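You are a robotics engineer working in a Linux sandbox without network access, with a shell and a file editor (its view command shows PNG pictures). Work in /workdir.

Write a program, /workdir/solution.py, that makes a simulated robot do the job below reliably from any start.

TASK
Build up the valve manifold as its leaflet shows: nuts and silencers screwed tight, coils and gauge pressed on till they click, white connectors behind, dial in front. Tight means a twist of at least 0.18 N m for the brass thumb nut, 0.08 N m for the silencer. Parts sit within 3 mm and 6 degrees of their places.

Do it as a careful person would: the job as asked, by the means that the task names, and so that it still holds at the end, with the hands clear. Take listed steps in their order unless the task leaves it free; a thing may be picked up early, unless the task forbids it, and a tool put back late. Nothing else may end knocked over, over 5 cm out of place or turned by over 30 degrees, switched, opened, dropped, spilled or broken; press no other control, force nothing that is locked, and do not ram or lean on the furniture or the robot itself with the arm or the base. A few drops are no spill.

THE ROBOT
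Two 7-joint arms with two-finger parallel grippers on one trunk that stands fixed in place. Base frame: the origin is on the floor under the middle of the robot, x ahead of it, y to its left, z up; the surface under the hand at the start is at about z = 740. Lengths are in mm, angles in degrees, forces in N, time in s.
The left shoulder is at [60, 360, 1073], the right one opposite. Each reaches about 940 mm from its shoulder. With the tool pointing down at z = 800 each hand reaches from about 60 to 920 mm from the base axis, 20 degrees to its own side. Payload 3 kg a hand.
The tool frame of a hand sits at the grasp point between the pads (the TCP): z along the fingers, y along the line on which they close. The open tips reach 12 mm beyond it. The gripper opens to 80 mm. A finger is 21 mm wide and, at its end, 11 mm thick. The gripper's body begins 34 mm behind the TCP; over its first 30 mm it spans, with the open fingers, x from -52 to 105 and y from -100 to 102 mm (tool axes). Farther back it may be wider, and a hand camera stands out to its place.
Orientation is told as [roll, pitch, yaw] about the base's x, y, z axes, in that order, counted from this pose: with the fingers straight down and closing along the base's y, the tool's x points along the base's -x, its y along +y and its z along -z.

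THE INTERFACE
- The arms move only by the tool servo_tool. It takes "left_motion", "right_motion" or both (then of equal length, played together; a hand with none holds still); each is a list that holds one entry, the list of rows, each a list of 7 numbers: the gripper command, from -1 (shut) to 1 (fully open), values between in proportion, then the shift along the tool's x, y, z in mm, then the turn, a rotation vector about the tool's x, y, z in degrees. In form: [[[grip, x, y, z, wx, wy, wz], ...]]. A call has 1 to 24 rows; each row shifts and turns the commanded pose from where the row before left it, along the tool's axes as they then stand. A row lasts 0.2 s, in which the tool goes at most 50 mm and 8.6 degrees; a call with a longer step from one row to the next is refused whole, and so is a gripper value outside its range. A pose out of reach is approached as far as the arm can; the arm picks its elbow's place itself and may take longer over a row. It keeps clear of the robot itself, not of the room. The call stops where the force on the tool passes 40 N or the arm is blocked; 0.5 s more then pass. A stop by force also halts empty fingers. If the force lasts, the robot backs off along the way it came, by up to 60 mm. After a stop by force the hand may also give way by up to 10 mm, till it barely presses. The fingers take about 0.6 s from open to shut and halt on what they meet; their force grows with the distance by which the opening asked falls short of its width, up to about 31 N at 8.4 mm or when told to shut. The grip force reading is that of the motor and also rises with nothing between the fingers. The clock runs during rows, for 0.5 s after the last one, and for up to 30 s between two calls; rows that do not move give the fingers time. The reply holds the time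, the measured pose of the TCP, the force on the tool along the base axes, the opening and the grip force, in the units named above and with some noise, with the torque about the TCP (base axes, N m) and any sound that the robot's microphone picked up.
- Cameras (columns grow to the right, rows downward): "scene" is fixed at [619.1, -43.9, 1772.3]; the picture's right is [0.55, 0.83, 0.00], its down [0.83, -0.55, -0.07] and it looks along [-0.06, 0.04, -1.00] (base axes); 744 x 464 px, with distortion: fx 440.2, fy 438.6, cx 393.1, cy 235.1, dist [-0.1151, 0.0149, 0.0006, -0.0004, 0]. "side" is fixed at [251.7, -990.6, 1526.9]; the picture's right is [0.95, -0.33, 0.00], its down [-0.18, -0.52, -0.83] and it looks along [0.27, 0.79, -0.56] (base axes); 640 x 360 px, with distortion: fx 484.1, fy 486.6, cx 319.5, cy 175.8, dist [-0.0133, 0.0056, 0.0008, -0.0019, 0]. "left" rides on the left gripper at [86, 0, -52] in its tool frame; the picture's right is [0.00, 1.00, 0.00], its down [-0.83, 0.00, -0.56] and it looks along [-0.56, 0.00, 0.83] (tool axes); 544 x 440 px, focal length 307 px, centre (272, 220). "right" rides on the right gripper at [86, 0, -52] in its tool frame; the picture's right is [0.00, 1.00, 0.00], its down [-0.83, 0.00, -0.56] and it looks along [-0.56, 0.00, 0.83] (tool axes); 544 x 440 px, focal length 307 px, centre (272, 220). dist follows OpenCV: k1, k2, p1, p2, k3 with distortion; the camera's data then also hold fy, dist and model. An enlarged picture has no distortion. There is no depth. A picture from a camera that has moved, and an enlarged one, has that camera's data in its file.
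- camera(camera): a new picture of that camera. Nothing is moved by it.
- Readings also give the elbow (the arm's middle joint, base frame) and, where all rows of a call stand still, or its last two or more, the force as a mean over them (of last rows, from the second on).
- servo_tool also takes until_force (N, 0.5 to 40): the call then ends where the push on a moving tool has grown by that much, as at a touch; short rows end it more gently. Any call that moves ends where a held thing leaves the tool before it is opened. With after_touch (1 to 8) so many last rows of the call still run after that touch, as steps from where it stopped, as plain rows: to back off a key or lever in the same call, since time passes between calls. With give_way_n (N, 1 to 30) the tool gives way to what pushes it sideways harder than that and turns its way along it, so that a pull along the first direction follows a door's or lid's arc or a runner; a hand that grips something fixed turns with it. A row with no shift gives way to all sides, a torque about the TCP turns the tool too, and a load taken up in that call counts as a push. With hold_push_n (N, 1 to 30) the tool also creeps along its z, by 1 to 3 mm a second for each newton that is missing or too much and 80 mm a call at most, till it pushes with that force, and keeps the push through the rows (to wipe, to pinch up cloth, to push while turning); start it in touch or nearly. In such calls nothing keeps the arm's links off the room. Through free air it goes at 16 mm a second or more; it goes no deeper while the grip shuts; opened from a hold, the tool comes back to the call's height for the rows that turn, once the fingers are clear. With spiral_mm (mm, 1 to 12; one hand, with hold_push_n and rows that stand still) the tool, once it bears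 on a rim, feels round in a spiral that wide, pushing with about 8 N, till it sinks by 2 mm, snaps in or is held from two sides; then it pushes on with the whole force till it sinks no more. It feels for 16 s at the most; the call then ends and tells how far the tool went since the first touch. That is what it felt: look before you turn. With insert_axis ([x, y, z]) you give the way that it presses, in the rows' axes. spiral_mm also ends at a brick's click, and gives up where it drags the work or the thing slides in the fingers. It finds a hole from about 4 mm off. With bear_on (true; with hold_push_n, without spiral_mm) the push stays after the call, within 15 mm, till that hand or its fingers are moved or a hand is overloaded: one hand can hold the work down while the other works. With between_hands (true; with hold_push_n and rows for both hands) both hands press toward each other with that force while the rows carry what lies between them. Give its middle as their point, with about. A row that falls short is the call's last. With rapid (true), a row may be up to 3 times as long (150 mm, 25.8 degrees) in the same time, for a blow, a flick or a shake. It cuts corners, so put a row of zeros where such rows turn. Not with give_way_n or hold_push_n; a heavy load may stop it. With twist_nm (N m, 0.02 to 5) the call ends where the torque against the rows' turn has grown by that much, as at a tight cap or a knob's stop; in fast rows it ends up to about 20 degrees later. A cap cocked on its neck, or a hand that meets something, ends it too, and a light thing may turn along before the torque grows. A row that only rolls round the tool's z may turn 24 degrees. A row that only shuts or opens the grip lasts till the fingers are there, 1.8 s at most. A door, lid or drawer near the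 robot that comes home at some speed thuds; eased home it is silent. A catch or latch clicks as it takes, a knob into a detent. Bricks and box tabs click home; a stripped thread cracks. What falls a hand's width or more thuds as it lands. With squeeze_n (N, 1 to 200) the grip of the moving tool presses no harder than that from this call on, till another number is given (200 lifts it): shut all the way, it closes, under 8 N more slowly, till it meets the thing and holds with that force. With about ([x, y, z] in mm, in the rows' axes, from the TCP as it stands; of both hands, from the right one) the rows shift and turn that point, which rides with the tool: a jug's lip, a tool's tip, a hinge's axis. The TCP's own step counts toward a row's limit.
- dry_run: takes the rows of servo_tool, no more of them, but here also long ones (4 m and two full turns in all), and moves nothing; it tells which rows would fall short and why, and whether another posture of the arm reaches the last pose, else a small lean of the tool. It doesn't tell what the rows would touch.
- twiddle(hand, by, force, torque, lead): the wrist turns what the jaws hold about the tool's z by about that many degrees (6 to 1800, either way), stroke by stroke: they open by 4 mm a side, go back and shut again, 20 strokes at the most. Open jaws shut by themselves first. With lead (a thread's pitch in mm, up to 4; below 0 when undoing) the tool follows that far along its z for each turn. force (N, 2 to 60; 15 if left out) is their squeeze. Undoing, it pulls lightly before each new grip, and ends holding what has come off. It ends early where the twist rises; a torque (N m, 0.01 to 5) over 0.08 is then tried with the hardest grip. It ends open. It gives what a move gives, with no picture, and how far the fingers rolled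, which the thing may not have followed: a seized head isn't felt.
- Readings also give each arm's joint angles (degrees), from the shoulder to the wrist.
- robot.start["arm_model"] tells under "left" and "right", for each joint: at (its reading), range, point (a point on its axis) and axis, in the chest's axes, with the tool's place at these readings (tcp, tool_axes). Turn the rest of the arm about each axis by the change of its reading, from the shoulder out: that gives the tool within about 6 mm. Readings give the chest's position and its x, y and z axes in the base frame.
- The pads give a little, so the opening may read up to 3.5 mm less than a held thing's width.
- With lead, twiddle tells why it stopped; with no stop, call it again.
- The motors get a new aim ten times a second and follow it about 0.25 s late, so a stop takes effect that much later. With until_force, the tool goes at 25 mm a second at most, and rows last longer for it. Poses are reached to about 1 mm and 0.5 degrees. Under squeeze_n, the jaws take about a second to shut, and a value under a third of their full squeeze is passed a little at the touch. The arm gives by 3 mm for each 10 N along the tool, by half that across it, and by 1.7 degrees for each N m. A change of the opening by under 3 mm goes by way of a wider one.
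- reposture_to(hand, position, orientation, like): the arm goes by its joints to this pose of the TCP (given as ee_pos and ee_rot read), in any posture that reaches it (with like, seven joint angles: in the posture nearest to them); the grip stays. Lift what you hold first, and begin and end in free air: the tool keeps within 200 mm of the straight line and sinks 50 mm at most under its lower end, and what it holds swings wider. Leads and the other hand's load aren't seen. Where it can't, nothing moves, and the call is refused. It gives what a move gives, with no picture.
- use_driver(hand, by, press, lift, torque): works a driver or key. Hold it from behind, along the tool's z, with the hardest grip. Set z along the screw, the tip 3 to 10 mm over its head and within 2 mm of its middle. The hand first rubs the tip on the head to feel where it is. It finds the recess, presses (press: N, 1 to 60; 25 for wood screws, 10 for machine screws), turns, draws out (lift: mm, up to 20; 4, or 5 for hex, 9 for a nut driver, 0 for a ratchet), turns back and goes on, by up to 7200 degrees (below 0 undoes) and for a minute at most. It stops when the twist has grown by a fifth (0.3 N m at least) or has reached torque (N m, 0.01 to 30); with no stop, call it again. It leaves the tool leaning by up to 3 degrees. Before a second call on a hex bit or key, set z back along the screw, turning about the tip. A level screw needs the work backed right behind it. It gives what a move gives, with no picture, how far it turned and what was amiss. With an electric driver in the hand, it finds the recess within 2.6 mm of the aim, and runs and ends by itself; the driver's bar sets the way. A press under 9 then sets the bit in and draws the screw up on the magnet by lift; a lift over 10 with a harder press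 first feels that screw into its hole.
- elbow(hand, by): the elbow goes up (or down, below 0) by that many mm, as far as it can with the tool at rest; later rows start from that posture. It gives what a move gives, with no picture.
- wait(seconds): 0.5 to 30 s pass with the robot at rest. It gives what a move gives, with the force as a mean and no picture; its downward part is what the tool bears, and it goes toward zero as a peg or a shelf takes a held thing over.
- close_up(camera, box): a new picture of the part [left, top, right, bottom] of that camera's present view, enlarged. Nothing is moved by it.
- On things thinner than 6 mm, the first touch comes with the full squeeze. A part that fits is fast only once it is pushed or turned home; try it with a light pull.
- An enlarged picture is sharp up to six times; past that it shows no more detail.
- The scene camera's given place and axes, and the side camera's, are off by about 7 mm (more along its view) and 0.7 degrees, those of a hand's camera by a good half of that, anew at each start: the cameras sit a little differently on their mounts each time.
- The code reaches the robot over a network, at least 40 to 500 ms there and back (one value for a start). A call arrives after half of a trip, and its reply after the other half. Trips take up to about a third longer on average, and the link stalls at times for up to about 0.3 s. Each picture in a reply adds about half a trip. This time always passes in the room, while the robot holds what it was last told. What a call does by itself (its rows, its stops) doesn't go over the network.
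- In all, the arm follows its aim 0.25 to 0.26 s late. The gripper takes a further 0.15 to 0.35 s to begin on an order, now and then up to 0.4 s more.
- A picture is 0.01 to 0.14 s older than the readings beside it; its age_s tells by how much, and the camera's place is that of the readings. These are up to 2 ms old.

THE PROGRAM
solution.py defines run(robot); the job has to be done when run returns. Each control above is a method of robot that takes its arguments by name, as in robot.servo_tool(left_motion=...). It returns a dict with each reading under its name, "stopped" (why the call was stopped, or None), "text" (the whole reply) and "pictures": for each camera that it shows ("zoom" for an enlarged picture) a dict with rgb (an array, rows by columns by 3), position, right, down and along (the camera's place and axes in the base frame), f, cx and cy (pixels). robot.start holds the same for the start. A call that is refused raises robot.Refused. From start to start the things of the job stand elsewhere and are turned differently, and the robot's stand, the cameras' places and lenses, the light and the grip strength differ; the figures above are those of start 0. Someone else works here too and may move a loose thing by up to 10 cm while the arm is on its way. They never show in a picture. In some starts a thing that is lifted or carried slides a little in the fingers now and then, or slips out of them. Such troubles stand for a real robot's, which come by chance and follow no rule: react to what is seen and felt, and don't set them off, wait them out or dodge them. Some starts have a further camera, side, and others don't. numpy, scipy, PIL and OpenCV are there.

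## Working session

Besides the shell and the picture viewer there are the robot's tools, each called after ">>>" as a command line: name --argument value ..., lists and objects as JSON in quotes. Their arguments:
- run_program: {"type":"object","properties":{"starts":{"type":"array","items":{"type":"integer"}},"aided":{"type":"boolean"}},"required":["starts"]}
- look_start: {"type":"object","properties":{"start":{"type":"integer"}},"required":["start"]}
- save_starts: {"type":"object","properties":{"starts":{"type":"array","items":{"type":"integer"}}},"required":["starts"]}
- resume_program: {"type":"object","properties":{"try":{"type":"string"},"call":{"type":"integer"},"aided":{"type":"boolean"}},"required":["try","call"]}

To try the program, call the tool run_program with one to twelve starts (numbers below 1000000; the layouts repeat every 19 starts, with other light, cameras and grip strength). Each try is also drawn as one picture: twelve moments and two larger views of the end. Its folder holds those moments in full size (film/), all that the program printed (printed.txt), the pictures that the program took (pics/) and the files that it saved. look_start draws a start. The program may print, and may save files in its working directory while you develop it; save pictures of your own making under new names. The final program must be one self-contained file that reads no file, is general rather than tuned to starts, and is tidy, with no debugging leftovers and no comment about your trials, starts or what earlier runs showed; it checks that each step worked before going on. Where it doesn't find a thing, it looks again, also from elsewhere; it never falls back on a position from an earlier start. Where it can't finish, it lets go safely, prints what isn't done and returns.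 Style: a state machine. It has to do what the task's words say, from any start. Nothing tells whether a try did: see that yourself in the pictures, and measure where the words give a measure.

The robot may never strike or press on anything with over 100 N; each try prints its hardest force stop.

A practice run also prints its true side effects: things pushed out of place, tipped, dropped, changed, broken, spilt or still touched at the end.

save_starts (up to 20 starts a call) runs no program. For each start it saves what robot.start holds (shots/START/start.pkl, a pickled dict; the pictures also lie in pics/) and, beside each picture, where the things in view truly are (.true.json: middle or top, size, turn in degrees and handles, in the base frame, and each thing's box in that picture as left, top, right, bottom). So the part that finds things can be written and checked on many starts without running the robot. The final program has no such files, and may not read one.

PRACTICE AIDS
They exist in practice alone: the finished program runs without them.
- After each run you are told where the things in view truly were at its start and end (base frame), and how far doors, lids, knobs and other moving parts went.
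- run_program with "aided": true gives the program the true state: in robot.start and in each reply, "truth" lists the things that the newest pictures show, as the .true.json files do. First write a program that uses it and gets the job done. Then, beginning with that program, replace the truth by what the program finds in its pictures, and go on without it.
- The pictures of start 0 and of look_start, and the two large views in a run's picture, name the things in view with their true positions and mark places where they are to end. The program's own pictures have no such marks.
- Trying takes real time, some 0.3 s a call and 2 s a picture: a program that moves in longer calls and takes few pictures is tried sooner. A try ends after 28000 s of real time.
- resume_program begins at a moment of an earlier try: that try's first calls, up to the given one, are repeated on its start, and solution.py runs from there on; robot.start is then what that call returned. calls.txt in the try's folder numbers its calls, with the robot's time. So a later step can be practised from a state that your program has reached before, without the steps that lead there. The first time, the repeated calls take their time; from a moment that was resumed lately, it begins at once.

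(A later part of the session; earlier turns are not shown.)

```bash
cd /workdir && cat src/30_view.py src/32_colour.py src/35_calib.py
```

```text
# ---------------------------------------------------------------- pictures

CAMERA_IN_TOOL = np.array([[0, -0.8264, -0.5631, 86], [1, 0, 0, 0],
                           [0, -0.5631, 0.8264, -52], [0, 0, 0, 1]])
WIDTH, HEIGHT, FOCAL = 544, 440, 307


class Lens:
    """What is learnt about a hand's camera: its true mount and its colour cast."""

    def __init__(self):
        self.mount = CAMERA_IN_TOOL.copy()
        self.gain = np.ones(3, np.float32)


class View:
    """A picture of a hand's camera with the pose and the opening that the hand had."""

    def __init__(self, picture, lens, position, opening):
        axes = np.stack([picture[name] for name in ("right", "down", "along")], axis=1)
        self.tool = shift(*position)
        self.tool[:3, :3] = Rotation.from_matrix(axes @ CAMERA_IN_TOOL[:3, :3].T).as_matrix()
        self.lens, self.opening = lens, opening
        self.rgb = np.asarray(picture["rgb"], np.uint8)
        self.focal = picture["f"]
        self.centre = vec(picture["cx"], picture["cy"]) - 0.5
        self.maps = {}

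    @property
    def camera(self):
        return self.tool @ self.lens.mount

    def project(self, points):
        local = apply(inverse(self.camera), points)
        return self.centre + self.focal * local[..., :2] / np.maximum(local[..., 2:], 1.0)

    def rays(self, pixels):
        flat = (np.asarray(pixels, float) - self.centre) / self.focal
        return np.concatenate([flat, np.ones_like(flat[..., :1])], -1) @ self.camera[:3, :3].T

    def onto(self, pixels, height):
        """Where the rays of these pixels meet a level plane."""
        eye, rays = self.camera[:3, 3], self.rays(pixels)
        return eye + rays * ((height - eye[2]) / np.minimum(rays[..., 2:], -1e-3))

    def scale(self, points):
        """Pixels per mm at these points."""
        return self.focal / np.maximum(apply(inverse(self.camera), points)[..., 2], 1.0)

    @property
    def magnification(self):
        """Pixels per mm on the bench, in the middle of the picture."""
        return float(self.scale(self.onto(vec(*self.rgb.shape[1::-1]) / 2, TABLE_Z + 10)))

    def covers(self, pixels, margin=2):
        size = vec(self.rgb.shape[1], self.rgb.shape[0]) - 1
        return np.all((pixels >= margin) & (pixels <= size - margin), axis=-1)

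    def grey(self):
        return cv2.cvtColor(self.rgb, cv2.COLOR_RGB2GRAY).astype(np.float32)

    def smoothed(self, step=1.0):
        """Colours without the camera's cast, blurred to suit samples that many pixels apart."""
        sigma = 0.6 if step < 1.5 else 1.0 if step < 3 else 1.8
        if sigma not in self.maps:
            self.maps[sigma] = cv2.GaussianBlur(self.rgb.astype(np.float32), (0, 0), sigma) * (self.lens.gain / 255)
        return self.maps[sigma]


def sample(image, pixels):
    pixels = np.asarray(pixels, np.float32)
    return cv2.remap(image, pixels[..., 0], pixels[..., 1], cv2.INTER_LINEAR,
                     borderMode=cv2.BORDER_REPLICATE)


def plane_grid(xs, ys, z=0.0):
    x, y = np.meshgrid(xs, ys, indexing="ij")
    return np.stack([x, y, np.full(x.shape, z)], axis=-1)


def disc(radius):
    size = 2 * int(round(radius)) + 1
    return cv2.getStructuringElement(cv2.MORPH_ELLIPSE, (size, size))


HUES = {"orange": (13.3, 6, 0.45), "red": (2.8, 6, 0.5), "yellow": (48, 7, 0.55), "brass": (40.5, 6.5, 0.42),
        "green": (131, 25, 0.25), "blue": (218, 12, 0.45)}
GREYS = ("steel", "white", "black")
TABLE_COLOUR = vec(155, 148, 136)


def ramp(values, low, high):
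    return np.clip((values - low) / (high - low), 0, 1)


def likeness(colours, name):
    """From 0 to 1, how much each colour looks like the named one."""
    hue, saturation, value = cv2.split(cv2.cvtColor(np.ascontiguousarray(colours, np.float32), cv2.COLOR_RGB2HSV))
    if name in HUES:
        middle, width, least = HUES[name]
        off = abs((hue - middle + 180) % 360 - 180)
        vivid = ramp(saturation, least - 0.12, least + 0.05) * ramp(value, 0.06, 0.14)
        return vivid * ramp(off, 1.4 * width, 0.7 * width)
    if name == "black":
        return ramp(value, 0.4, 0.27) * ramp(saturation * value, 0.07, 0.035)
    warmth = (colours[..., 0] - colours[..., 2]) / (value + 0.02)
    if name == "white":
        return ramp(value, 0.22, 0.4) * ramp(saturation, 0.22, 0.14) * ramp(warmth, 0.1, 0.05) * ramp(warmth, -0.08, -0.03)
    return ramp(saturation, 0.4, 0.28) * ramp(warmth, 0.07, 0.0)


def colour_gain(view, manifold):
    """The gains that give the table around the manifold its proper colour."""
    grid = plane_grid(np.r_[-95:-55:4, 50:125:4], np.arange(-250, 250, 4), -MANIFOLD_HEIGHT)
    pixels = view.project(apply(manifold, grid))
    colours = sample(view.rgb.astype(np.float32) + 1, pixels)[view.covers(pixels)]
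    brightness = colours.mean(axis=1, keepdims=True)
    return (TABLE_COLOUR / np.median(colours / brightness, axis=0) / np.median(brightness)).astype(np.float32)


# ---------------------------------------------------------------- manifold and camera mounts

def dark_spots(view, frame, xs, ys, radius):
    """How much darker than its surroundings each point of the frame's plane looks."""
    step = xs[1] - xs[0]
    pixels = view.project(apply(frame, plane_grid(xs, ys)))
    flat = cv2.GaussianBlur(sample(view.grey(), pixels), (0, 0), 0.6)
    around = cv2.morphologyEx(flat, cv2.MORPH_CLOSE, disc(radius / step))
    return (1 - flat / np.maximum(around, 20)) * (around > 20) * view.covers(pixels)


def match_manifold(view, frame, reach, yaws):
    """The level pose near the frame that best explains the holes and pins in the view."""
    step = 0.75
    xs = np.arange(-reach[0] - 90, reach[0] + 90, step)
    ys = np.arange(-reach[1] - 190, reach[1] + 190, step)
    small, large = (cv2.GaussianBlur(dark_spots(view, frame, xs, ys, radius), (0, 0), 1.3)
                    for radius in (4.5, 9))
    sight = apply(inverse(frame), view.camera[:3, 3])
    pins = PINS + vec(*(-4 * sight[:2] / sight[2]), 0)
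    rows, columns = int(2 * reach[0] / step), int(2 * reach[1] / step)
    best = 0, frame
    for yaw in yaws:
        total = np.zeros((rows, columns), np.float32)
        for spots, points, weight in ((small, PORTS, 1), (small, pins, 0.5), (large, SOCKETS, 1)):
            for x, y, _ in apply(turn(z=yaw), points):
                i, j = int(round((x + 90) / step)), int(round((y + 190) / step))
                total += weight * np.minimum(spots[i:i + rows, j:j + columns], 0.45)
        i, j = np.unravel_index(total.argmax(), total.shape)
        if total[i, j] > best[0]:
            best = total[i, j], frame @ shift(i * step - reach[0], j * step - reach[1]) @ turn(z=yaw)
    return best


def port_pixels(view, frame):
    """The ports that the view shows clearly: their places on the manifold and their pixels."""
    xs = np.arange(-6, 6.01, 0.2)
    grid = plane_grid(xs, xs)
    radius = np.linalg.norm(grid, axis=-1)
    grey, found = view.grey(), []
    for port in PORTS:
        centre = port.copy()
        for _ in range(4):
            pixels = view.project(apply(frame, centre + grid))
            patch = sample(grey, pixels)
            dark, light = np.median(patch[radius < 1.8]), np.percentile(patch[abs(radius - 4) < 0.5], 35)
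            weight = np.clip((light - patch) / max(light - dark, 1) * 2 - 0.5, 0, 1) * (radius < 4)
            centre = centre + (grid * weight[..., None]).sum((0, 1)) / max(weight.sum(), 1)
        is_round = weight[abs(radius - 3.7) < 0.3].mean() < 0.06 and weight[radius < 2].mean() > 0.9
        if is_round and dark < 0.75 * light and view.covers(pixels).all():
            found.append((port, view.project(apply(frame, centre))))
    return found


def adjust(sightings, frame):
    """Fits the manifold's pose and the cameras' mounts to the ports seen.

    The mounts are updated in place. Returns the pose and the misfit in mm.
    """
    lenses = list({id(view.lens): view.lens for view, _ in sightings}.values())

    def unpack(x):
        for k, lens in enumerate(lenses):
            error = x[4 + 6 * k:10 + 6 * k]
            lens.mount = CAMERA_IN_TOOL @ shift(*error[:3]) @ turn(*error[3:])
        return frame @ shift(*x[:3]) @ turn(z=x[3])

    def misfits(x):
        pose, result = unpack(x), []
        for view, found in sightings:
            points = apply(pose, [port for port, _ in found])
            result.append((view.project(points) - [pixel for _, pixel in found]) / view.scale(points)[:, None])
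        return np.concatenate(result).ravel()

    weights = np.concatenate([[0, 0, 0.02, 0]] + [[0.03] * 3 + [0.3] * 3] * len(lenses))
    x = least_squares(lambda x: np.concatenate([misfits(x), weights * x]), np.zeros(len(weights)),
                      loss="soft_l1", f_scale=0.3).x
    return unpack(x), float(np.sqrt(np.mean(misfits(x) ** 2)))
```

```bash
cd /workdir && cat src/40_fit.py src/45_scene.py
```

```text
# ---------------------------------------------------------------- fitting shapes to pictures

@functools.cache
def finger_solids(opening):
    half = opening / 2
    outlines = ([(-7, half), (11.5, half), (11.5, half + 15), (-7, half + 15)],
                [(-36, half + 9), (-7, half + 6), (-7, half + 16), (-25, half + 26), (-36, half + 26)])
    return [Solid([(z, sign * y) for z, y in outline][::sign], -10, 10, None, turn(y=-90))
            for outline in outlines for sign in (1, -1)]


def in_sight(view, points, others, grow=1.0):
    """Which points are in the picture, and hidden neither by the fingers nor by other things."""
    eye = view.camera[:3, 3]
    seen = view.covers(view.project(points), 4) & ((points - eye) @ view.camera[:3, 2] > 20)
    middle = points.mean(axis=0)
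    spread = np.linalg.norm(points - middle, axis=1).max()
    sight = unit(eye - middle)
    for solids, pose, margin in [(finger_solids(round(view.opening)), view.tool, grow)] + [(s.solids, p, -0.6) for s, p in others]:
        back = inverse(pose)
        centres = apply(pose, [solid.centre for solid in solids]) - middle
        aside = np.linalg.norm(np.cross(centres, sight), axis=1)
        for solid, offset in zip(solids, aside):
            if offset < solid.radius + spread + 2:
                seen &= ~solid.hides(apply(back, points), apply(back, eye), margin)
    return seen


class Edges:
    """The edges that one view shows near those of a shape in a pose."""

    def __init__(self, shape, pose, view, others, reach):
        eye = apply(inverse(pose), view.camera[:3, 3])
        sight = eye - shape.points
        first, second = ((normals * sight).sum(axis=1) > 0 for normals in (shape.first, shape.second))
        chosen = np.flatnonzero((first != second) | (first & second & ~shape.blends))
        for solid in shape.solids:
            chosen = chosen[~solid.hides(shape.points[chosen], eye, -0.5)]
        self.total = len(chosen)
        if len(chosen):
            chosen = chosen[in_sight(view, apply(pose, shape.points[chosen]), others)]
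        self.count = len(chosen)
        if not self.count:
            return
        self.index, self.shape = chosen, shape
        local = shape.points[chosen]
        points = apply(pose, local)
        across = unit(np.cross(shape.tangents[chosen], sight[chosen]))
        across *= np.sign((across * shape.outward[chosen]).sum(axis=1, keepdims=True) + 1e-9)
        self.jacobian = np.c_[across, np.radians(np.cross(local - shape.centre, across))]
        self.pixel = float(1 / view.scale(points).mean())
        step = max(0.7 * self.pixel, reach / 12)
        span = math.ceil(reach / step) + 3
        offsets = np.arange(-span, span + 1) * step
        lines = local[:, None] + offsets[:, None] * across[:, None]
        along = shape.tangents[chosen][:, None] * np.where(shape.is_ring[chosen], 0.3, 0.6)[:, None, None]
        image = view.smoothed(step / self.pixel)
        colours = np.mean([sample(image, view.project(apply(pose, lines + k * along))) for k in (-1, 0, 1)], axis=0)
        roots = np.sqrt(colours + 0.02)
        change = np.linalg.norm(roots[:, 2:] - roots[:, :-2], axis=-1)
        strength = change / (change + 0.035)
        like = np.zeros(colours.shape[:2], np.float32)
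        for colour in set(shape.colours[chosen]):
            rows = shape.colours[chosen] == colour
            like[rows] = np.maximum(likeness(colours[rows], colour), 0.4 * (colour in ("steel", "white")))
        self.is_outline = (first != second)[chosen] | shape.is_ring[chosen]
        inside, outside = np.maximum(like[:, :-6], like[:, 1:-5]), np.minimum(like[:, 6:], like[:, 5:-1])
        fits = np.where(self.is_outline[:, None], inside * (1 - 0.5 * outside), np.maximum(inside, outside))
        before, here, after = change[:, 1:-3], change[:, 2:-2], change[:, 3:-1]
        peaks = strength[:, 2:-2] * (0.15 + 0.85 * fits) * (here > before) * (here >= after)
        places = offsets[3:-3] + step * np.clip(0.5 * (after - before) / (2 * here - before - after + 1e-6), -0.5, 0.5)
        best = np.argsort(-peaks, axis=1)[:, :4]
        self.places, self.peaks = np.take_along_axis(places, best, 1), np.take_along_axis(peaks, best, 1)

    def support(self):
        """For each edge point, how well the picture bears it out, from 0 to 1."""
        width = math.hypot(self.shape.roughness, 0.7 * self.pixel)
        return (self.peaks * np.exp(-0.5 * (self.places / width) ** 2)).max(axis=1)


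def nudge(shape, pose, change):
    """The pose shifted and turned about the shape's centre, in its own axes."""
    return pose @ shift(*(shape.centre + change[:3])) @ turn(*change[3:]) @ shift(*-shape.centre)


def refine(shape, pose, views, others=(), reach=3.0, stiffness=None):
    """Moves the shape till its edges lie on those of the views.

    stiffness weighs shifts and turns along the base's axes that lead away from the given pose.
    """
    stiffness = np.full(6, 0.01) if stiffness is None else np.asarray(stiffness, float)
    start = pose
    for reach in [r for r in (reach, reach / 2, reach / 4) if r > 1.2] + [1.2, 0.8]:
        found = [edges for edges in (Edges(shape, pose, view, others, max(reach, 2 / view.scale(pose[:3, 3])))
                                     for view in views) if edges.count]
        if not found:
            break
        jacobian, places, peaks = (np.concatenate([getattr(edges, name) for edges in found])
                                   for name in ("jacobian", "places", "peaks"))
        blur = np.concatenate([np.full(edges.count, 0.7 * edges.pixel) for edges in found])[:, None]
        to_base = np.kron(np.eye(2), pose[:3, :3])
        spring = to_base.T @ np.diag(stiffness) @ to_base
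        back = np.r_[apply(inverse(pose) @ start, shape.centre) - shape.centre, rotation_vector(inverse(pose) @ start)]
        change = np.zeros(6)
        for width in np.geomspace(0.6 * reach, 0.2 * reach, 8):
            variance = width ** 2 + blur ** 2
            weights = peaks ** 2 * np.exp(-0.5 * (places - (jacobian @ change)[:, None]) ** 2 / variance)
            weights /= (weights.sum(axis=1, keepdims=True) + 0.08) * variance * 20
            change = np.linalg.solve((jacobian.T * weights.sum(axis=1)) @ jacobian + spring,
                                     jacobian.T @ (weights * places).sum(axis=1) + spring @ back)
        pose = nudge(shape, pose, change)
    return pose


class Fit:
    """A pose of a shape, and how well some views bear it out."""

    def __init__(self, shape, pose, views, others=()):
        self.shape, self.pose, self.views, self.others = shape, pose, views, others
        found = [Edges(shape, pose, view, others, max(1.2, 2.5 / view.scale(pose[:3, 3]))) for view in views]
        found = [edges for edges in found if edges.count > 0.2 * edges.total]
        support = np.concatenate([[0]] + [edges.support() for edges in found])
        weights = np.concatenate([[1]] + [np.where(edges.is_outline, 1, 0.5) / edges.pixel for edges in found])
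        self.agreement, self.weight = float(support @ weights / weights.sum()), weights.sum()

    def merit(self):
        """A measure for choosing between poses of one thing; it counts the colours of small features too."""
        total = (self.agreement - 0.12) * self.weight * (1 + 0.05 * self.pose[2, 2])
        features = [patch for patch in self.shape.patches if patch[0] != self.shape.colour]
        for view, (colour, points, areas) in itertools.product(self.views, features):
            eye, placed_points = apply(inverse(self.pose), view.camera[:3, 3]), apply(self.pose, points)
            seen = in_sight(view, placed_points, self.others) & ~self.shape.solids[0].hides(points, eye, -0.3)
            like = likeness(sample(view.smoothed(), view.project(placed_points)[None]), colour)[0]
            total += 0.2 * view.scale(self.pose[:3, 3]) * (seen * np.maximum(areas @ unit(eye), 0)) @ (like - 0.4)
        return total


@functools.cache
def lookalikes(shape):
    """The turns that leave a shape's main body about where it was."""
    body, found = shape.solids[0], []
    for rotation in Rotation.create_group("O").as_rotvec(degrees=True):
        change = shift(*body.centre) @ turn(*rotation) @ shift(*-body.centre)
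        if body.gap(apply(change, body.corners)).max() < 2.5:
            found.append(change)
    return found


ON_TABLE = vec(0.01, 0.01, 50, 50, 50, 0.01)


def laid_down(shape, pose, eye):
    """The pose at rest on the table that looks about the same from the eye, or None."""
    up = min(shape.rests @ pose[:3, :3].T, key=lambda rest: angle_between(rest, UP))
    centre = apply(pose, shape.centre)
    level = shape.resting(turn(*swing(up, UP)) @ pose, centre)
    rise = apply(level, shape.centre)[2] - centre[2]
    if angle_between(up, UP) > 9 or not -5 < rise < 8:
        return None
    return shift(*(rise * (centre - eye)[:2] / (centre - eye)[2])) @ level


def fit(shape, pose, views, others=(), reach=3.0):
    """The best fit near a pose; it also tries the shape turned round, and at rest on the table."""
    pose = refine(shape, pose, views, others, reach)
    turned = [Fit(shape, pose @ change, views, others) for change in lookalikes(shape)]
    fits = []
    for option in sorted(turned, key=lambda option: -option.merit)[:1 + len(turned) // 8]:
        free = refine(shape, option.pose, views, others, 2.0)
        level = laid_down(shape, free, views[-1].camera[:3, 3])
        if apply(free, shape.corners)[:, 2].min() > TABLE_Z - 1.5:
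            fits.append(Fit(shape, free, views, others))
        if level is not None:
            fits.append(Fit(shape, refine(shape, level, views, others, 2.0, ON_TABLE), views, others))
            fits[-1].merit *= 1.07
    return max(fits, key=lambda option: option.merit, default=Fit(shape, pose, (), others))


# ---------------------------------------------------------------- what is known about the bench

BENCH_FRONT = -112.0


def overlap(shape, pose, other, other_pose, grow):
    """The share of a shape's skin that lies within another shape grown by that much."""
    if np.linalg.norm(apply(pose, shape.centre) - apply(other_pose, other.centre)) > shape.radius + other.radius:
        return 0.0
    return float(np.mean(other.gap(apply(inverse(other_pose) @ pose, shape.skin[::3])) < grow))


class Part:
    def __init__(self, kind, pose):
        self.kind, self.pose, self.shape = kind, pose, SHAPES[kind]
        self.seat = None
        self.failures = 0

    @property
    def centre(self):
        return apply(self.pose, self.shape.centre)


class Scene:
    """The fixed things and the parts, where they were last seen."""

    def __init__(self, manifold):
        self.manifold = manifold
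        self.rack = self.leaflet = None
        self.parts = []

    def things(self, *without):
        fixed = [(MANIFOLD, self.manifold)] + ([] if self.rack is None else [(RACK, self.rack)])
        return fixed + [(part.shape, part.pose) for part in self.parts if part not in without]

    def cloud(self, centre, *without):
        """Points on all the things that a hand at this place could meet."""
        points = np.concatenate([apply(pose, shape.skin) for shape, pose in self.things(*without)])
        away = np.linalg.norm(points - centre, axis=1)
        return points[away < np.where(points[:, 2] > TABLE_Z + 12, 170, 110)]

    def gaps(self, points, *without):
        """How far each point is from the nearest thing, as far as that is under 10 mm."""
        middle = points.mean(axis=0)
        spread = np.linalg.norm(points - middle, axis=1).max()
        gaps = [LEAFLET.gap(apply(inverse(self.leaflet), points))]
        for shape, pose in self.things(*without):
            local, centre = apply(inverse(pose), points), apply(inverse(pose), middle)
            gaps += [solid.gap(local) for solid in shape.solids if solid.gap(centre) < spread + 10]
        return np.min(gaps, axis=0)

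    def is_free(self, shape, pose, limit=0.15):
        """Whether a shape in this pose is on the bench and takes room that nothing else has."""
        if apply(inverse(self.manifold) @ pose, shape.centre)[0] < BENCH_FRONT:
            return False
        return all(overlap(shape, pose, other, other_pose, 0.6) < limit + 0.35 if other is shape
                   else overlap(shape, pose, other, other_pose, -1.5) < limit
                   for other, other_pose in self.things() + [(LEAFLET, self.leaflet)])

    def abroad(self, points):
        """From 0 to 1, how far points lie out among the neighbours' things."""
        y = apply(inverse(self.manifold), points)[..., 1]
        return ramp(y, -335, -400) + ramp(y, 260, 350)

    def plausibility(self, shape, pose):
        """From 0 to 1, how likely a shape is to lie like this."""
        skin = apply(pose, shape.skin)
        is_flat = (shape.rests @ pose[2, :3] > 0.996) & (skin[:, 2].min() < TABLE_Z + 1.5)
        gap = self.gaps(skin).min()
        support = 1.0 if is_flat[0] else 0.9 if is_flat.any() or gap < 2.5 else 0.75
        clash = ramp(gap, -1.5, -4) if pose[2, 2] < 0.99 else 0
        return support * (1 - 0.15 * self.abroad(pose[:3, 3])) * (1 - 0.3 * clash)

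    def leaflet_gap(self, points):
        return LEAFLET.gap(apply(inverse(self.leaflet), points)).min()
```

```bash
cd /workdir && cat src/50_find.py src/60_hand.py src/65_plan.py
```

```text
# ---------------------------------------------------------------- finding things

DEBUG = 1
LOOKS_LIKE = {"steel": ("black", "white"), "black": ("steel",), "brass": ("yellow",)}
RANDOM = np.random.default_rng(0)


def evidence(view, colour, things, width):
    """Positive where the view shows that colour on something new, negative where it shows another."""
    like = likeness(view.smoothed(), colour).astype(np.float32)
    unsure, explained = (np.zeros(like.shape, np.uint8) for _ in range(2))
    bodies = [(finger_solids(round(view.opening)), view.tool)] + [(shape.solids, pose) for shape, pose in things]
    for solids, pose in bodies:
        for solid in solids:
            corners = view.project(apply(pose, solid.corners)).clip(-4000, 4000)
            is_alike = solid.colour in LOOKS_LIKE.get(colour, ()) + (None, colour)
            cv2.fillConvexPoly(explained if is_alike else unsure, cv2.convexHull(corners.round().astype(np.int32)), 1)
    explained = cv2.dilate(explained, disc(2))
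    like[explained > 0] = 0
    too_wide = round((2.2 if colour in GREYS else 2.7) * width * view.magnification)
    like -= cv2.morphologyEx(like, cv2.MORPH_OPEN, np.ones((too_wide, too_wide), np.uint8))
    image = cv2.GaussianBlur(np.maximum(1.7 * like, np.maximum(0.45 * unsure, 0.65 * explained)) - 0.7, (0, 0), 1.2)
    image[[0, -1]] = image[:, [0, -1]] = 0
    return image.astype(np.float32)


def hot_spots(scene, views, images, spacing, count):
    """The places over the bench at which most views show the colour."""
    grid = apply(scene.manifold, plane_grid(np.arange(BENCH_FRONT, 290, 4), np.arange(-500, 460, 4)))
    images = [cv2.GaussianBlur(np.maximum(image, 0), (0, 0), 4 * view.magnification) for view, image in zip(views, images)]
    layers, heights = [], TABLE_Z + vec(2, 11, 21, 32, 44, 56, 68)
    for height in heights:
        grid[..., 2] = height
        total, seen = 0, 0.5
        for view, image in zip(views, images):
            pixels = view.project(grid)
            covered = view.covers(pixels)
            total, seen = total + covered * sample(image, pixels), seen + covered
        in_front = LEAFLET.gap(apply(inverse(scene.leaflet), grid)) > 0
        layers.append(total / seen * in_front * (1 - 0.002 * (height - TABLE_Z)))
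    heat, level, found = np.max(layers, axis=0) * (1 - 0.6 * scene.abroad(grid)), np.argmax(layers, axis=0), []
    while len(found) < count and heat.max() > 0.12:
        best = np.unravel_index(heat.argmax(), heat.shape)
        found.append(vec(*grid[best][:2], heights[level[best]]))
        heat[np.linalg.norm(grid - grid[best], axis=-1) < spacing] = 0
    return found


def colour_scores(shape, rotations, centres, views, images):
    """For many poses at once, the area of the shape on which the views show its colours."""
    total = 0
    for view, by_colour in zip(views, images):
        camera = inverse(view.camera)
        to_camera, middles = (camera[:3, :3] @ rotations).astype(np.float32), apply(camera, centres).astype(np.float32)
        sight = -(unit(middles)[:, None] @ to_camera)[:, 0]
        score = 0
        for colour, points, areas in shape.patches:
            local = (points - shape.centre).astype(np.float32) @ to_camera.transpose(0, 2, 1) + middles[:, None]
            pixels = view.centre + view.focal * local[..., :2] / np.maximum(local[..., 2:], 1)
            score += (np.maximum(sight @ areas.T, 0) * sample(by_colour[colour], pixels)).sum(axis=1)
        total += np.where(score > 0, score, 0.5 * score)
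    return total / len(views)


def match_colours(shape, spot, views, images, is_plain):
    """The poses near a spot in which the shape covers most of its colours.

    A plain pose is the shape's first rest on the table; otherwise it may lie or lean anyhow.
    """
    count, kept, brood = (500, 2, 50) if is_plain else (2400, 8, 40)
    rests = Rotation.from_rotvec([swing(rest + 1e-6, UP) for rest in shape.rests[:1 if is_plain else None]], degrees=True)
    props = RANDOM.choice([0] if is_plain else [0, 0.25, 0.8], (count, 1))
    turns = (Rotation.from_euler("z", RANDOM.uniform(0, 360, (count, 1)), degrees=True)
             * Rotation.from_rotvec(RANDOM.normal(size=(count, 3)) * props) * rests[RANDOM.integers(len(rests), size=count)])
    centres = spot + RANDOM.normal(0, 3 + 0.12 * shape.radius, (count, 3)) - 100 * UP * (props == 0)
    for spread in (1.0, 0.7, 0.5, 0.35, 0.2, None):
        rotations = turns.as_matrix()
        lowest = TABLE_Z - (rotations[:, 2] @ (shape.corners - shape.centre).T).min(axis=1)
        centres[:, 2] = np.maximum(centres[:, 2], lowest)
        scores = colour_scores(shape, rotations, centres, views, images)
        scores -= abs(scores) * 0.003 * (centres[:, 2] - lowest)
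        best, left = [], scores.copy()
        for _ in range(kept):
            best.append(left.argmax())
            left[rotations[:, :, shape.main_axis] @ rotations[best[-1], :, shape.main_axis] > 0.9] = -np.inf
        if spread is None:
            return [shift(*centres[k]) @ turn(*turns[k].as_rotvec(degrees=True)) @ shift(*-shape.centre)
                    for k in best[:kept // 2] if scores[k] > 0.6 * max(scores.max(), 1)]
        parents = np.repeat(best, brood)
        steps = RANDOM.normal(0, spread, (len(parents), 6))
        steps[::brood] = 0
        steps[:, 2:5] *= RANDOM.random((len(parents), 1)) < (0 if is_plain else 0.6)
        turns = Rotation.from_rotvec(steps[:, 3:] * 5 / shape.radius) * turns[parents]
        centres = centres[parents] + steps[:, :3] * (3 + 0.06 * shape.radius) * (1, 1, 0.6)


def nearest_views(views, point, count=4):
    """The views that show a point best."""
    showing = [view for view in views if in_sight(view, point[None], ())[0]]
    return sorted(showing, key=lambda view: -view.scale(point) * (1 + view.covers(view.project(point), 40)))[:count]


def candidates(scene, shape, views, is_plain):
    """Yields poses in which a shape would explain colours that nothing in the scene explains."""
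    width = np.median(np.ptp(shape.corners, axis=0))
    images = {view: {colour: evidence(view, colour, scene.things() + [(LEAFLET, scene.leaflet)], width)
                     for colour, _, _ in shape.patches} for view in views}
    for spot in hot_spots(scene, views, [images[view][shape.colour] for view in views], 12 + shape.radius / 2, 8):
        chosen = nearest_views(views, spot)
        if chosen:
            yield from match_colours(shape, spot, chosen, [images[view] for view in chosen], is_plain)


def find(scene, shape, views, guesses=()):
    """Yields, best first, the poses of a shape that the views show and the scene doesn't hold yet."""
    def rated(pose, is_final):
        chosen = nearest_views(views, apply(pose, shape.centre))
        if not chosen or not scene.is_free(shape, pose, 0.45):
            return 0, pose
        if is_final:
            result = fit(shape, pose, chosen, scene.things())
        else:
            result = Fit(shape, refine(shape, pose, chosen, scene.things(), 3 + shape.radius / 30), chosen, scene.things())
        rating = result.agreement * scene.plausibility(shape, result.pose) * min(0.7 + 0.15 * len(chosen), 1)
        return rating * scene.is_free(shape, result.pose), result.pose

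    rough = []
    for poses, least in ((guesses, 1.4), (candidates(scene, shape, views, True), 1.4),
                         (candidates(scene, shape, views, False), 1.0)):
        rough = sorted(rough + [rated(pose, False) for pose in poses], key=lambda entry: -entry[0])
        while True:
            rough = [entry for entry in rough if entry[0] > 0.6 * shape.least_agreement and scene.is_free(shape, entry[1])]
            final = [rated(pose, True) for _, pose in rough[:1 if least > 1 else 3]]
            if DEBUG: print('     ',[(round(r,2),*apply(p,shape.centre).round().astype(int).tolist(),round(angle_between(p[:3,2],UP))) for r,p in final+rough[:3]])
            rating, pose = max(final, key=lambda entry: entry[0], default=(0, None))
            if rating < least * shape.least_agreement:
                break
            yield pose


def find_leaflet(manifold, views):
    """The pose of the leaflet behind the manifold in which all views agree on its print, or None."""
    grid = plane_grid(np.arange(30, 140, 1.5), np.arange(-200, 150, 1.5))[..., ::-1]
    best = 0.3, None
    for foot in range(170, 320, 2):
        pose = manifold @ shift(foot, 0, -MANIFOLD_HEIGHT) @ turn(y=LEAFLET_LEAN)
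        prints = []
        for view in views:
            pixels = view.project(apply(pose, grid))
            flat = cv2.GaussianBlur(sample(view.grey(), pixels), (0, 0), 1.0)
            prints.append((flat - cv2.GaussianBlur(flat, (0, 0), 6), view.covers(pixels) & (pixels[..., 1] < 335)))
        scores = [np.corrcoef(first[seen & also], second[seen & also])[0, 1]
                  for (first, seen), (second, also) in itertools.combinations(prints, 2) if (seen & also).sum() > 1500]
        if scores and np.mean(scores) > best[0]:
            best = np.mean(scores), pose
    return best[1]


# ---------------------------------------------------------------- hands

class Hand:
    """One arm with its gripper and camera."""

    def __init__(self, robot, side):
        self.robot, self.side = robot, side
        self.outward = 1 if side == "left" else -1
        self.shoulder = (np.array(robot.start["chest position"])
                         + robot.start["arm_model"][side]["point"][0])
        self.lens = Lens()
        self.read(robot.start)
        self.aim = self.pose.copy()
        self.grip = 80.0

    def read(self, reply):
        self.pose = shift(*reply[self.side + "_ee_pos"])
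        angles = Rotation.from_euler("xyz", reply[self.side + "_ee_rot"], degrees=True)
        self.pose[:3, :3] = angles.as_matrix() @ DOWN[:3, :3]
        self.opening = reply[self.side + "_gripper_width"]
        self.squeeze = reply[self.side + "_gripper_force"]
        self.force = np.array(reply[self.side + "_ft_force"])
        self.torque = np.array(reply[self.side + "_wrist_torque"])
        self.stopped, self.text = reply.get("stopped"), reply["text"]

    def lean_and_roll(self, pose):
        """An orientation as a lean from straight down and a yaw within the wrist's range."""
        lean = swing(-UP, pose[:3, 2])
        yaw = heading(-(turn(*-lean) @ pose)[:3, 0])
        middle = heading(pose[:3, 3] - self.shoulder) - 45 * self.outward
        return lean, (yaw - middle + 180) % 360 - 180 + middle, middle

    def reaches(self, pose):
        _, yaw, middle = self.lean_and_roll(pose)
        wrist = apply(inverse(pose @ shift(z=-210)), self.shoulder)
        stretch = math.hypot(math.hypot(wrist[0], wrist[1]) - 88, wrist[2])
        return stretch < 708 and abs(yaw - middle) < 152

    def rows(self, poses, step, angle=7.5, ease=False):
        """The rows that lead through these poses; with ease, the last ones grow shorter."""
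        result, last = [], self.aim
        for pose in poses:
            (lean0, yaw0, _), (lean1, yaw1, _) = self.lean_and_roll(last), self.lean_and_roll(pose)
            start, way = last[:3, 3], pose[:3, 3] - last[:3, 3]
            count = math.ceil(max(np.linalg.norm(way) / step, 0.5,
                                  (np.linalg.norm(lean1 - lean0) + abs(yaw1 - yaw0)) / angle))
            shares = np.arange(1, count + 1.0)
            if ease and pose is poses[-1]:
                shares = np.r_[shares[:-1], count - vec(0.45, 0.15, 0.03, 0)]
            for share in shares / count:
                now = placed(turn(*(lean0 + share * (lean1 - lean0))) @ tool_down(yaw0 + share * (yaw1 - yaw0)),
                             start + share * way)
                change = inverse(last) @ now
                result.append([self.grip / 40 - 1, *change[:3, 3], *rotation_vector(change)])
                last = now
        return [[float(value) for value in row] for row in result]

    def still(self, count):
        return [[float(self.grip / 40 - 1)] + [0.0] * 6] * count

    def play(self, rows, **options):
        for first in range(0, len(rows), 24):
            self.read(self.robot.servo_tool(**{self.side + "_motion": [rows[first:first + 24]]}, **options))
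            if self.stopped:
                self.aim = self.pose.copy()
                return

    def can_follow(self, poses):
        rows = self.rows(poses, 250, 70)
        if len(rows) > 24:
            return False
        return "short" not in self.robot.dry_run(**{self.side + "_motion": [rows]})["text"]

    def move(self, *poses, grip=None, step=40.0):
        """Goes through these poses in free air and comes to rest at the last."""
        self.grip = self.grip if grip is None else grip
        goal = poses[-1]
        self.play(self.rows(poses, step, ease=True) + self.still(1))
        if not self.stopped:
            self.settle(goal, 1.6, 2)
        if self.stopped or distance(self.pose, goal) > 5 or twist(self.pose, goal) > 3:
            raise Trouble(f"the {self.side} hand did not get to {goal[:3, 3].round()}")

    def settle(self, goal, tolerance=0.5, tries=3):
        """Takes out what is left between the hand and a pose close by."""
        for _ in range(tries):
            if self.stopped or max(distance(self.pose, goal), 1.5 * twist(self.pose, goal)) < tolerance:
                break
            error = inverse(self.pose) @ goal
            self.aim = goal @ inverse(shift(*0.75 * error[:3, 3]) @ turn(*0.75 * rotation_vector(error)))
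            self.play(self.rows([goal], 4) + self.still(1), until_force=8)
        if not self.stopped:
            self.aim = goal

    def feel(self, goal, force, step=1.0):
        """Creeps toward a pose; tells whether the hand met something on the way."""
        self.play(self.rows([goal], step) + self.still(1), until_force=force)
        if not self.stopped:
            self.aim = goal
        return bool(self.stopped)

    def set_grip(self, opening, **options):
        self.grip = float(np.clip(opening, 0, 80))
        self.play(self.still(3), **options)

    def look(self, point=None, span=None):
        """A picture; with a point, enlarged so that it shows span mm around it."""
        if point is None:
            picture = self.robot.camera(camera=self.side)["pictures"][self.side]
        else:
            local = apply(inverse(self.pose @ self.lens.mount), point)
            size = vec(WIDTH, HEIGHT)
            box = size * np.clip(span * FOCAL / local[2] / HEIGHT, 1 / 6, 1)
            corner = np.clip(size / 2 + FOCAL * local[:2] / local[2] - box / 2, 0, size - box)
            edges = [int(value) for value in (*corner, *(corner + box))]
            picture = self.robot.close_up(camera=self.side, box=edges)["pictures"]["zoom"]
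        return View(picture, self.lens, self.pose[:3, 3], self.opening)

    def facing(self, point, away, orientation):
        """The pose in which the camera has the point in its middle, that far away."""
        camera = orientation @ self.lens.mount
        return placed(orientation, point - away * camera[:3, 2] - camera[:3, 3])


# ---------------------------------------------------------------- choosing grasps

TIP = 12.0
PAD_HALF = 10.5
BODY_BOXES = np.array([[(-30, 30), (-102, 102), (-110, -33)], [(-52, -28), (-16, 16), (-82, -44)],
                       [(70, 108), (-16, 16), (-85, -47)], [(30, 75), (-8, 8), (-112, -66)],
                       [(-72, 72), (-72, 72), (-150, -112)], [(-50, 50), (-50, 50), (-300, -105)]], float)
BODY_BALLS, BALL_RADIUS = np.array([(0, -55, -72.0), (0, 55, -79.5)]), 50.0
BODY_POINTS = np.concatenate([box(*sides).skin(25) for sides in BODY_BOXES])
PAD_POINTS = plane_grid(np.linspace(-9.6, 9.6, 13), np.arange(-2.75, TIP, 0.5)).reshape(-1, 3)[:, [0, 2, 1]]


def finger_points(opening):
    half = opening / 2
    return np.array([(x, sign * y, z) for x in (-PAD_HALF, PAD_HALF) for sign in (-1, 1)
                     for y, z in ((half, TIP), (half + 11, TIP), (half + 21.5, -3))])


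def body_gap(hand, local):
    """How far points, given in the tool's axes, stay from the hand's body as it comes along its z."""
    local = local[local[:, 2] < -5]
    if not len(local):
        return 20.0
    aside = abs(local[:, None, :2] - BODY_BOXES[:, :2].mean(axis=2)) - np.ptp(BODY_BOXES[:, :2], axis=2) / 2
    boxes = np.maximum(aside.max(axis=2), local[:, 2:] - BODY_BOXES[:, 2, 1])
    offsets = local[:, None] - BODY_BALLS * (1, hand.outward, 1)
    offsets[..., 2] = np.maximum(offsets[..., 2], 0)
    return min(boxes.min(), np.linalg.norm(offsets, axis=2).min() - BALL_RADIUS)


def finger_gap(local, width, opening):
    """The same for the room that the fingers need to shut on that width; their tips may just touch."""
    x, y, z = abs(local[:, 0]), abs(local[:, 1]), local[:, 2]
    inside = np.maximum(x - PAD_HALF, width / 2 - y)
    tips = np.maximum(y - opening / 2 - 11, z - TIP + 1.2)
    links = np.maximum(y - opening / 2 - 21.5, z + 3)
    return np.maximum(inside, np.minimum(tips, links)).min(initial=20.0)


def hand_cost(scene, hand, pose, cloud, width, opening):
    """How awkward a pose is for a hand; infinite where it doesn't reach or would touch something."""
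    if not hand.reaches(pose):
        return math.inf
    body, fingers = apply(pose, BODY_POINTS), apply(pose, finger_points(opening))
    balls = apply(pose, BODY_BALLS * (1, hand.outward, 1))
    room = min(body[:, 2].min() - TABLE_Z, balls[:, 2].min() - BALL_RADIUS - TABLE_Z,
               scene.leaflet_gap(body) - 3, scene.leaflet_gap(balls) - BALL_RADIUS - 3,
               scene.leaflet_gap(fingers) + 1)
    if room < 2 or fingers[:, 2].min() < TABLE_Z - 0.6:
        return math.inf
    local = apply(inverse(pose), cloud)
    tight = finger_gap(local, width, opening)
    room = min(room, body_gap(hand, local)) if tight > 0.6 else 0
    if room < 1:
        return math.inf
    _, yaw, middle = hand.lean_and_roll(pose)
    low = body[body[:, 2] < TABLE_Z + 125]
    trespass = abs(apply(inverse(scene.manifold), low)[:, 1]).max(initial=0) - 340
    across = -hand.outward * pose[1, 3]
    return (1.5 * ramp(tight, 3, 0.6) + 1.5 * ramp(room, 8, 1) + (lean_of(pose) / 25) ** 2
            + 0.5 * (abs(yaw - middle - 45 * hand.outward) / 120) ** 2
            + 3 * ramp(trespass, 0, 100) + ramp(across, 0, 400))


def lean_of(pose):
    return angle_between(pose[:3, 2], -UP)


class Grasp:
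    """The tool's pose in a part's frame, with the part's width there."""

    def __init__(self, pose, width, play, cost):
        self.pose, self.width, self.opening, self.cost = pose, width, width + 2 * play, cost


# For each way to shut on a part: its heading in the part's frame, the width there,
# the points to aim at, and how far the fingertips may pass them.
BODY_HOLDS = [(0, 20, [(x, 0, 12) for x in (-4, 0, -10, 6, -17, 14)], (0, -3.5, 5, 9.5)),
              (90, 56, [(0, y, 12) for y in (0, -5, 5)], (0, -3.5, 5, 9.5))]
HOLDS = {
    "gasket": [(0, 20, [(x, 0, 1) for x in (0, 6, 12, 18, 23)], (1, 2.5, 4.5)),
               (90, 56, [(0, y, 1) for y in (0, 5, 9)], (1, 2.5, 4.5))],
    "blue valve": BODY_HOLDS, "yellow valve": BODY_HOLDS, "red valve": BODY_HOLDS, "block": BODY_HOLDS,
    "bar": [(90, 18, [(0, y, 4) for y in (0, 6, 12, 20, 30, 45, 60, 75, 88)], (3, 1))],
    "nut": [(0, 25.4, [(0, 0, 10)], (7.5, 4))],
    "coil": [(0, 22, [(x, 0, 12) for x in (0, -4, 4)], (0, -3.5, 5, 9.5)), (90, 30, [(4, 0, 12)], (1, -2, 6))],
    "silencer": [(0, 21.4, [(0, 0, z) for z in (22, 16)], (6, 1, 10))],
    "gauge": [(90, 20, [(0, 0, 30)], (4, -2, -8)), (0, 40, [(x, 0, 30) for x in (0, 3, -3, 6, -6)], (8, 4))],
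}
HALF_TURNS = [np.eye(4), turn(z=180)]
ALL_TURNS = [turn(z=angle) for angle in range(0, 360, 15)]


def twins(kind):
    """The turns about its own z that leave a part as it was."""
    if kind in ("nut", "silencer"):
        return ALL_TURNS
    return HALF_TURNS if kind in ("gasket", "block", "bar") else HALF_TURNS[:1]


@functools.cache
def grasps(kind):
    """All the grasps whose pads get a fair hold of the part."""
    shape, found = SHAPES[kind], []
    for closing, width, points, depths in HOLDS[kind]:
        family = []
        for point, depth, pitch in itertools.product(points, depths, np.arange(-180, 180, 7.5)):
            slant = math.radians((pitch + 45) % 90 - 45)
            ahead = (depth - PAD_HALF * abs(math.sin(slant))) / math.cos(slant) - TIP
            pose = shift(*point) @ tool_down(closing, pitch) @ shift(z=ahead)
            touched = [shape.gap(apply(pose, PAD_POINTS + (0, sign * (width / 2 - 0.7), 0))) < 0 for sign in (-1, 1)]
            pressed = PAD_POINTS[touched[0] & touched[1]]
            if len(pressed) > 3:
                lever = np.linalg.norm((apply(pose, pressed.mean(axis=0)) - shape.centre)[:2])
                family.append((pose, len(pressed), lever))
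        most = np.percentile([count for _, count, _ in family], 80)
        for pose, count, lever in family:
            cost = 4 * max(1 - count / most, 0) ** 2 + min((lever / 18) ** 2, lever / 9) + 0.6 * (width > 29)
            for flip in HALF_TURNS if count > 0.1 * most else ():
                found += [Grasp(pose @ flip, width, play, cost + extra) for play, extra in ((5, 0), (2, 1))]
    return found


def way_out_of(scene, part):
    """The shortest sideways step after which the part can be lifted straight up, or None."""
    skin = apply(part.pose, part.shape.skin)
    skin = skin[scene.gaps(skin, part) > -0.7]
    steps = [vec(0, 0, 0)]
    if part.kind not in ("gauge", "silencer") or lean_of(part.pose @ DOWN) > 20:
        steps += [apply(turn(z=angle), (length, 0, 1.5)) for length in (6, 12) for angle in range(0, 360, 45)]
    for step in steps:
        stops = [step / 2, step] + [step + UP * height for height in (2, 4, 7, 11, 16, 22, 30, 40)]
        if all(scene.gaps(skin + stop, part).min() > -0.8 for stop in stops):
            return step
    return None


class Plan:
    """Which hand takes a part how, and in which pose the part is to end."""

    def __init__(self, hand, part, grasp, start, target, way_out, cost):
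        self.hand, self.part, self.grasp, self.cost = hand, part, grasp, cost
        self.start, self.target, self.way_out = start, target, way_out

    @property
    def pick(self):
        return self.start @ self.grasp.pose


def best_plan(scene, hands, part, targets, drop=0.0, limit=30.0, shunned=()):
    """The least awkward way to bring the part to one of the targets, or None.

    drop is the height over its target from which the part may be let go.
    """
    way_out = way_out_of(scene, part)
    if way_out is None:
        return None
    near = scene.cloud(part.centre, part)
    own = apply(part.pose, part.shape.skin)
    ends = [(target, scene.cloud(target[:3, 3], part)) for target in targets]
    ranked = []
    for grasp in grasps(part.kind):
        first = min(lean_of(part.pose @ twin @ grasp.pose) for twin in twins(part.kind)[::max(1, len(twins(part.kind)) // 8)])
        second = min(lean_of(target @ grasp.pose) for target in targets)
        if max(first, second) < 56:
            ranked.append((grasp.cost + (first / 25) ** 2 + (second / 25) ** 2, (second / 25) ** 2, grasp))
    best = None
    for bound, end_bound, grasp in sorted(ranked, key=lambda entry: entry[0]):
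        if bound > limit:
            break
        for hand in hands:
            picks = []
            for twin in twins(part.kind):
                pose = part.pose @ twin @ grasp.pose
                if lean_of(pose) < 56 and body_gap(hand, apply(inverse(pose), own)) > 1:
                    cost = hand_cost(scene, hand, pose, near, grasp.width, grasp.opening)
                    cost += sum(4 * ramp(twist(pose, other), 30, 10) * ramp(distance(pose, other), 15, 5) for other in shunned)
                    picks.append((cost, part.pose @ twin))
            cost, start = min(picks, key=lambda entry: entry[0], default=(math.inf, None))
            if grasp.cost + cost + end_bound > limit:
                continue
            lifted = shift(*(way_out + 15 * UP)) @ start @ grasp.pose
            if hand_cost(scene, hand, lifted, near, grasp.width, grasp.width) == math.inf:
                continue
            for (target, cloud), twin in itertools.product(ends, twins(part.kind)):
                pose = shift(z=drop) @ target @ twin @ grasp.pose
                total = grasp.cost + cost + hand_cost(scene, hand, pose, cloud, grasp.width, grasp.width + 3)
                if total < limit:
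                    best, limit = Plan(hand, part, grasp, start, target @ twin, way_out, total), total
    return best
```

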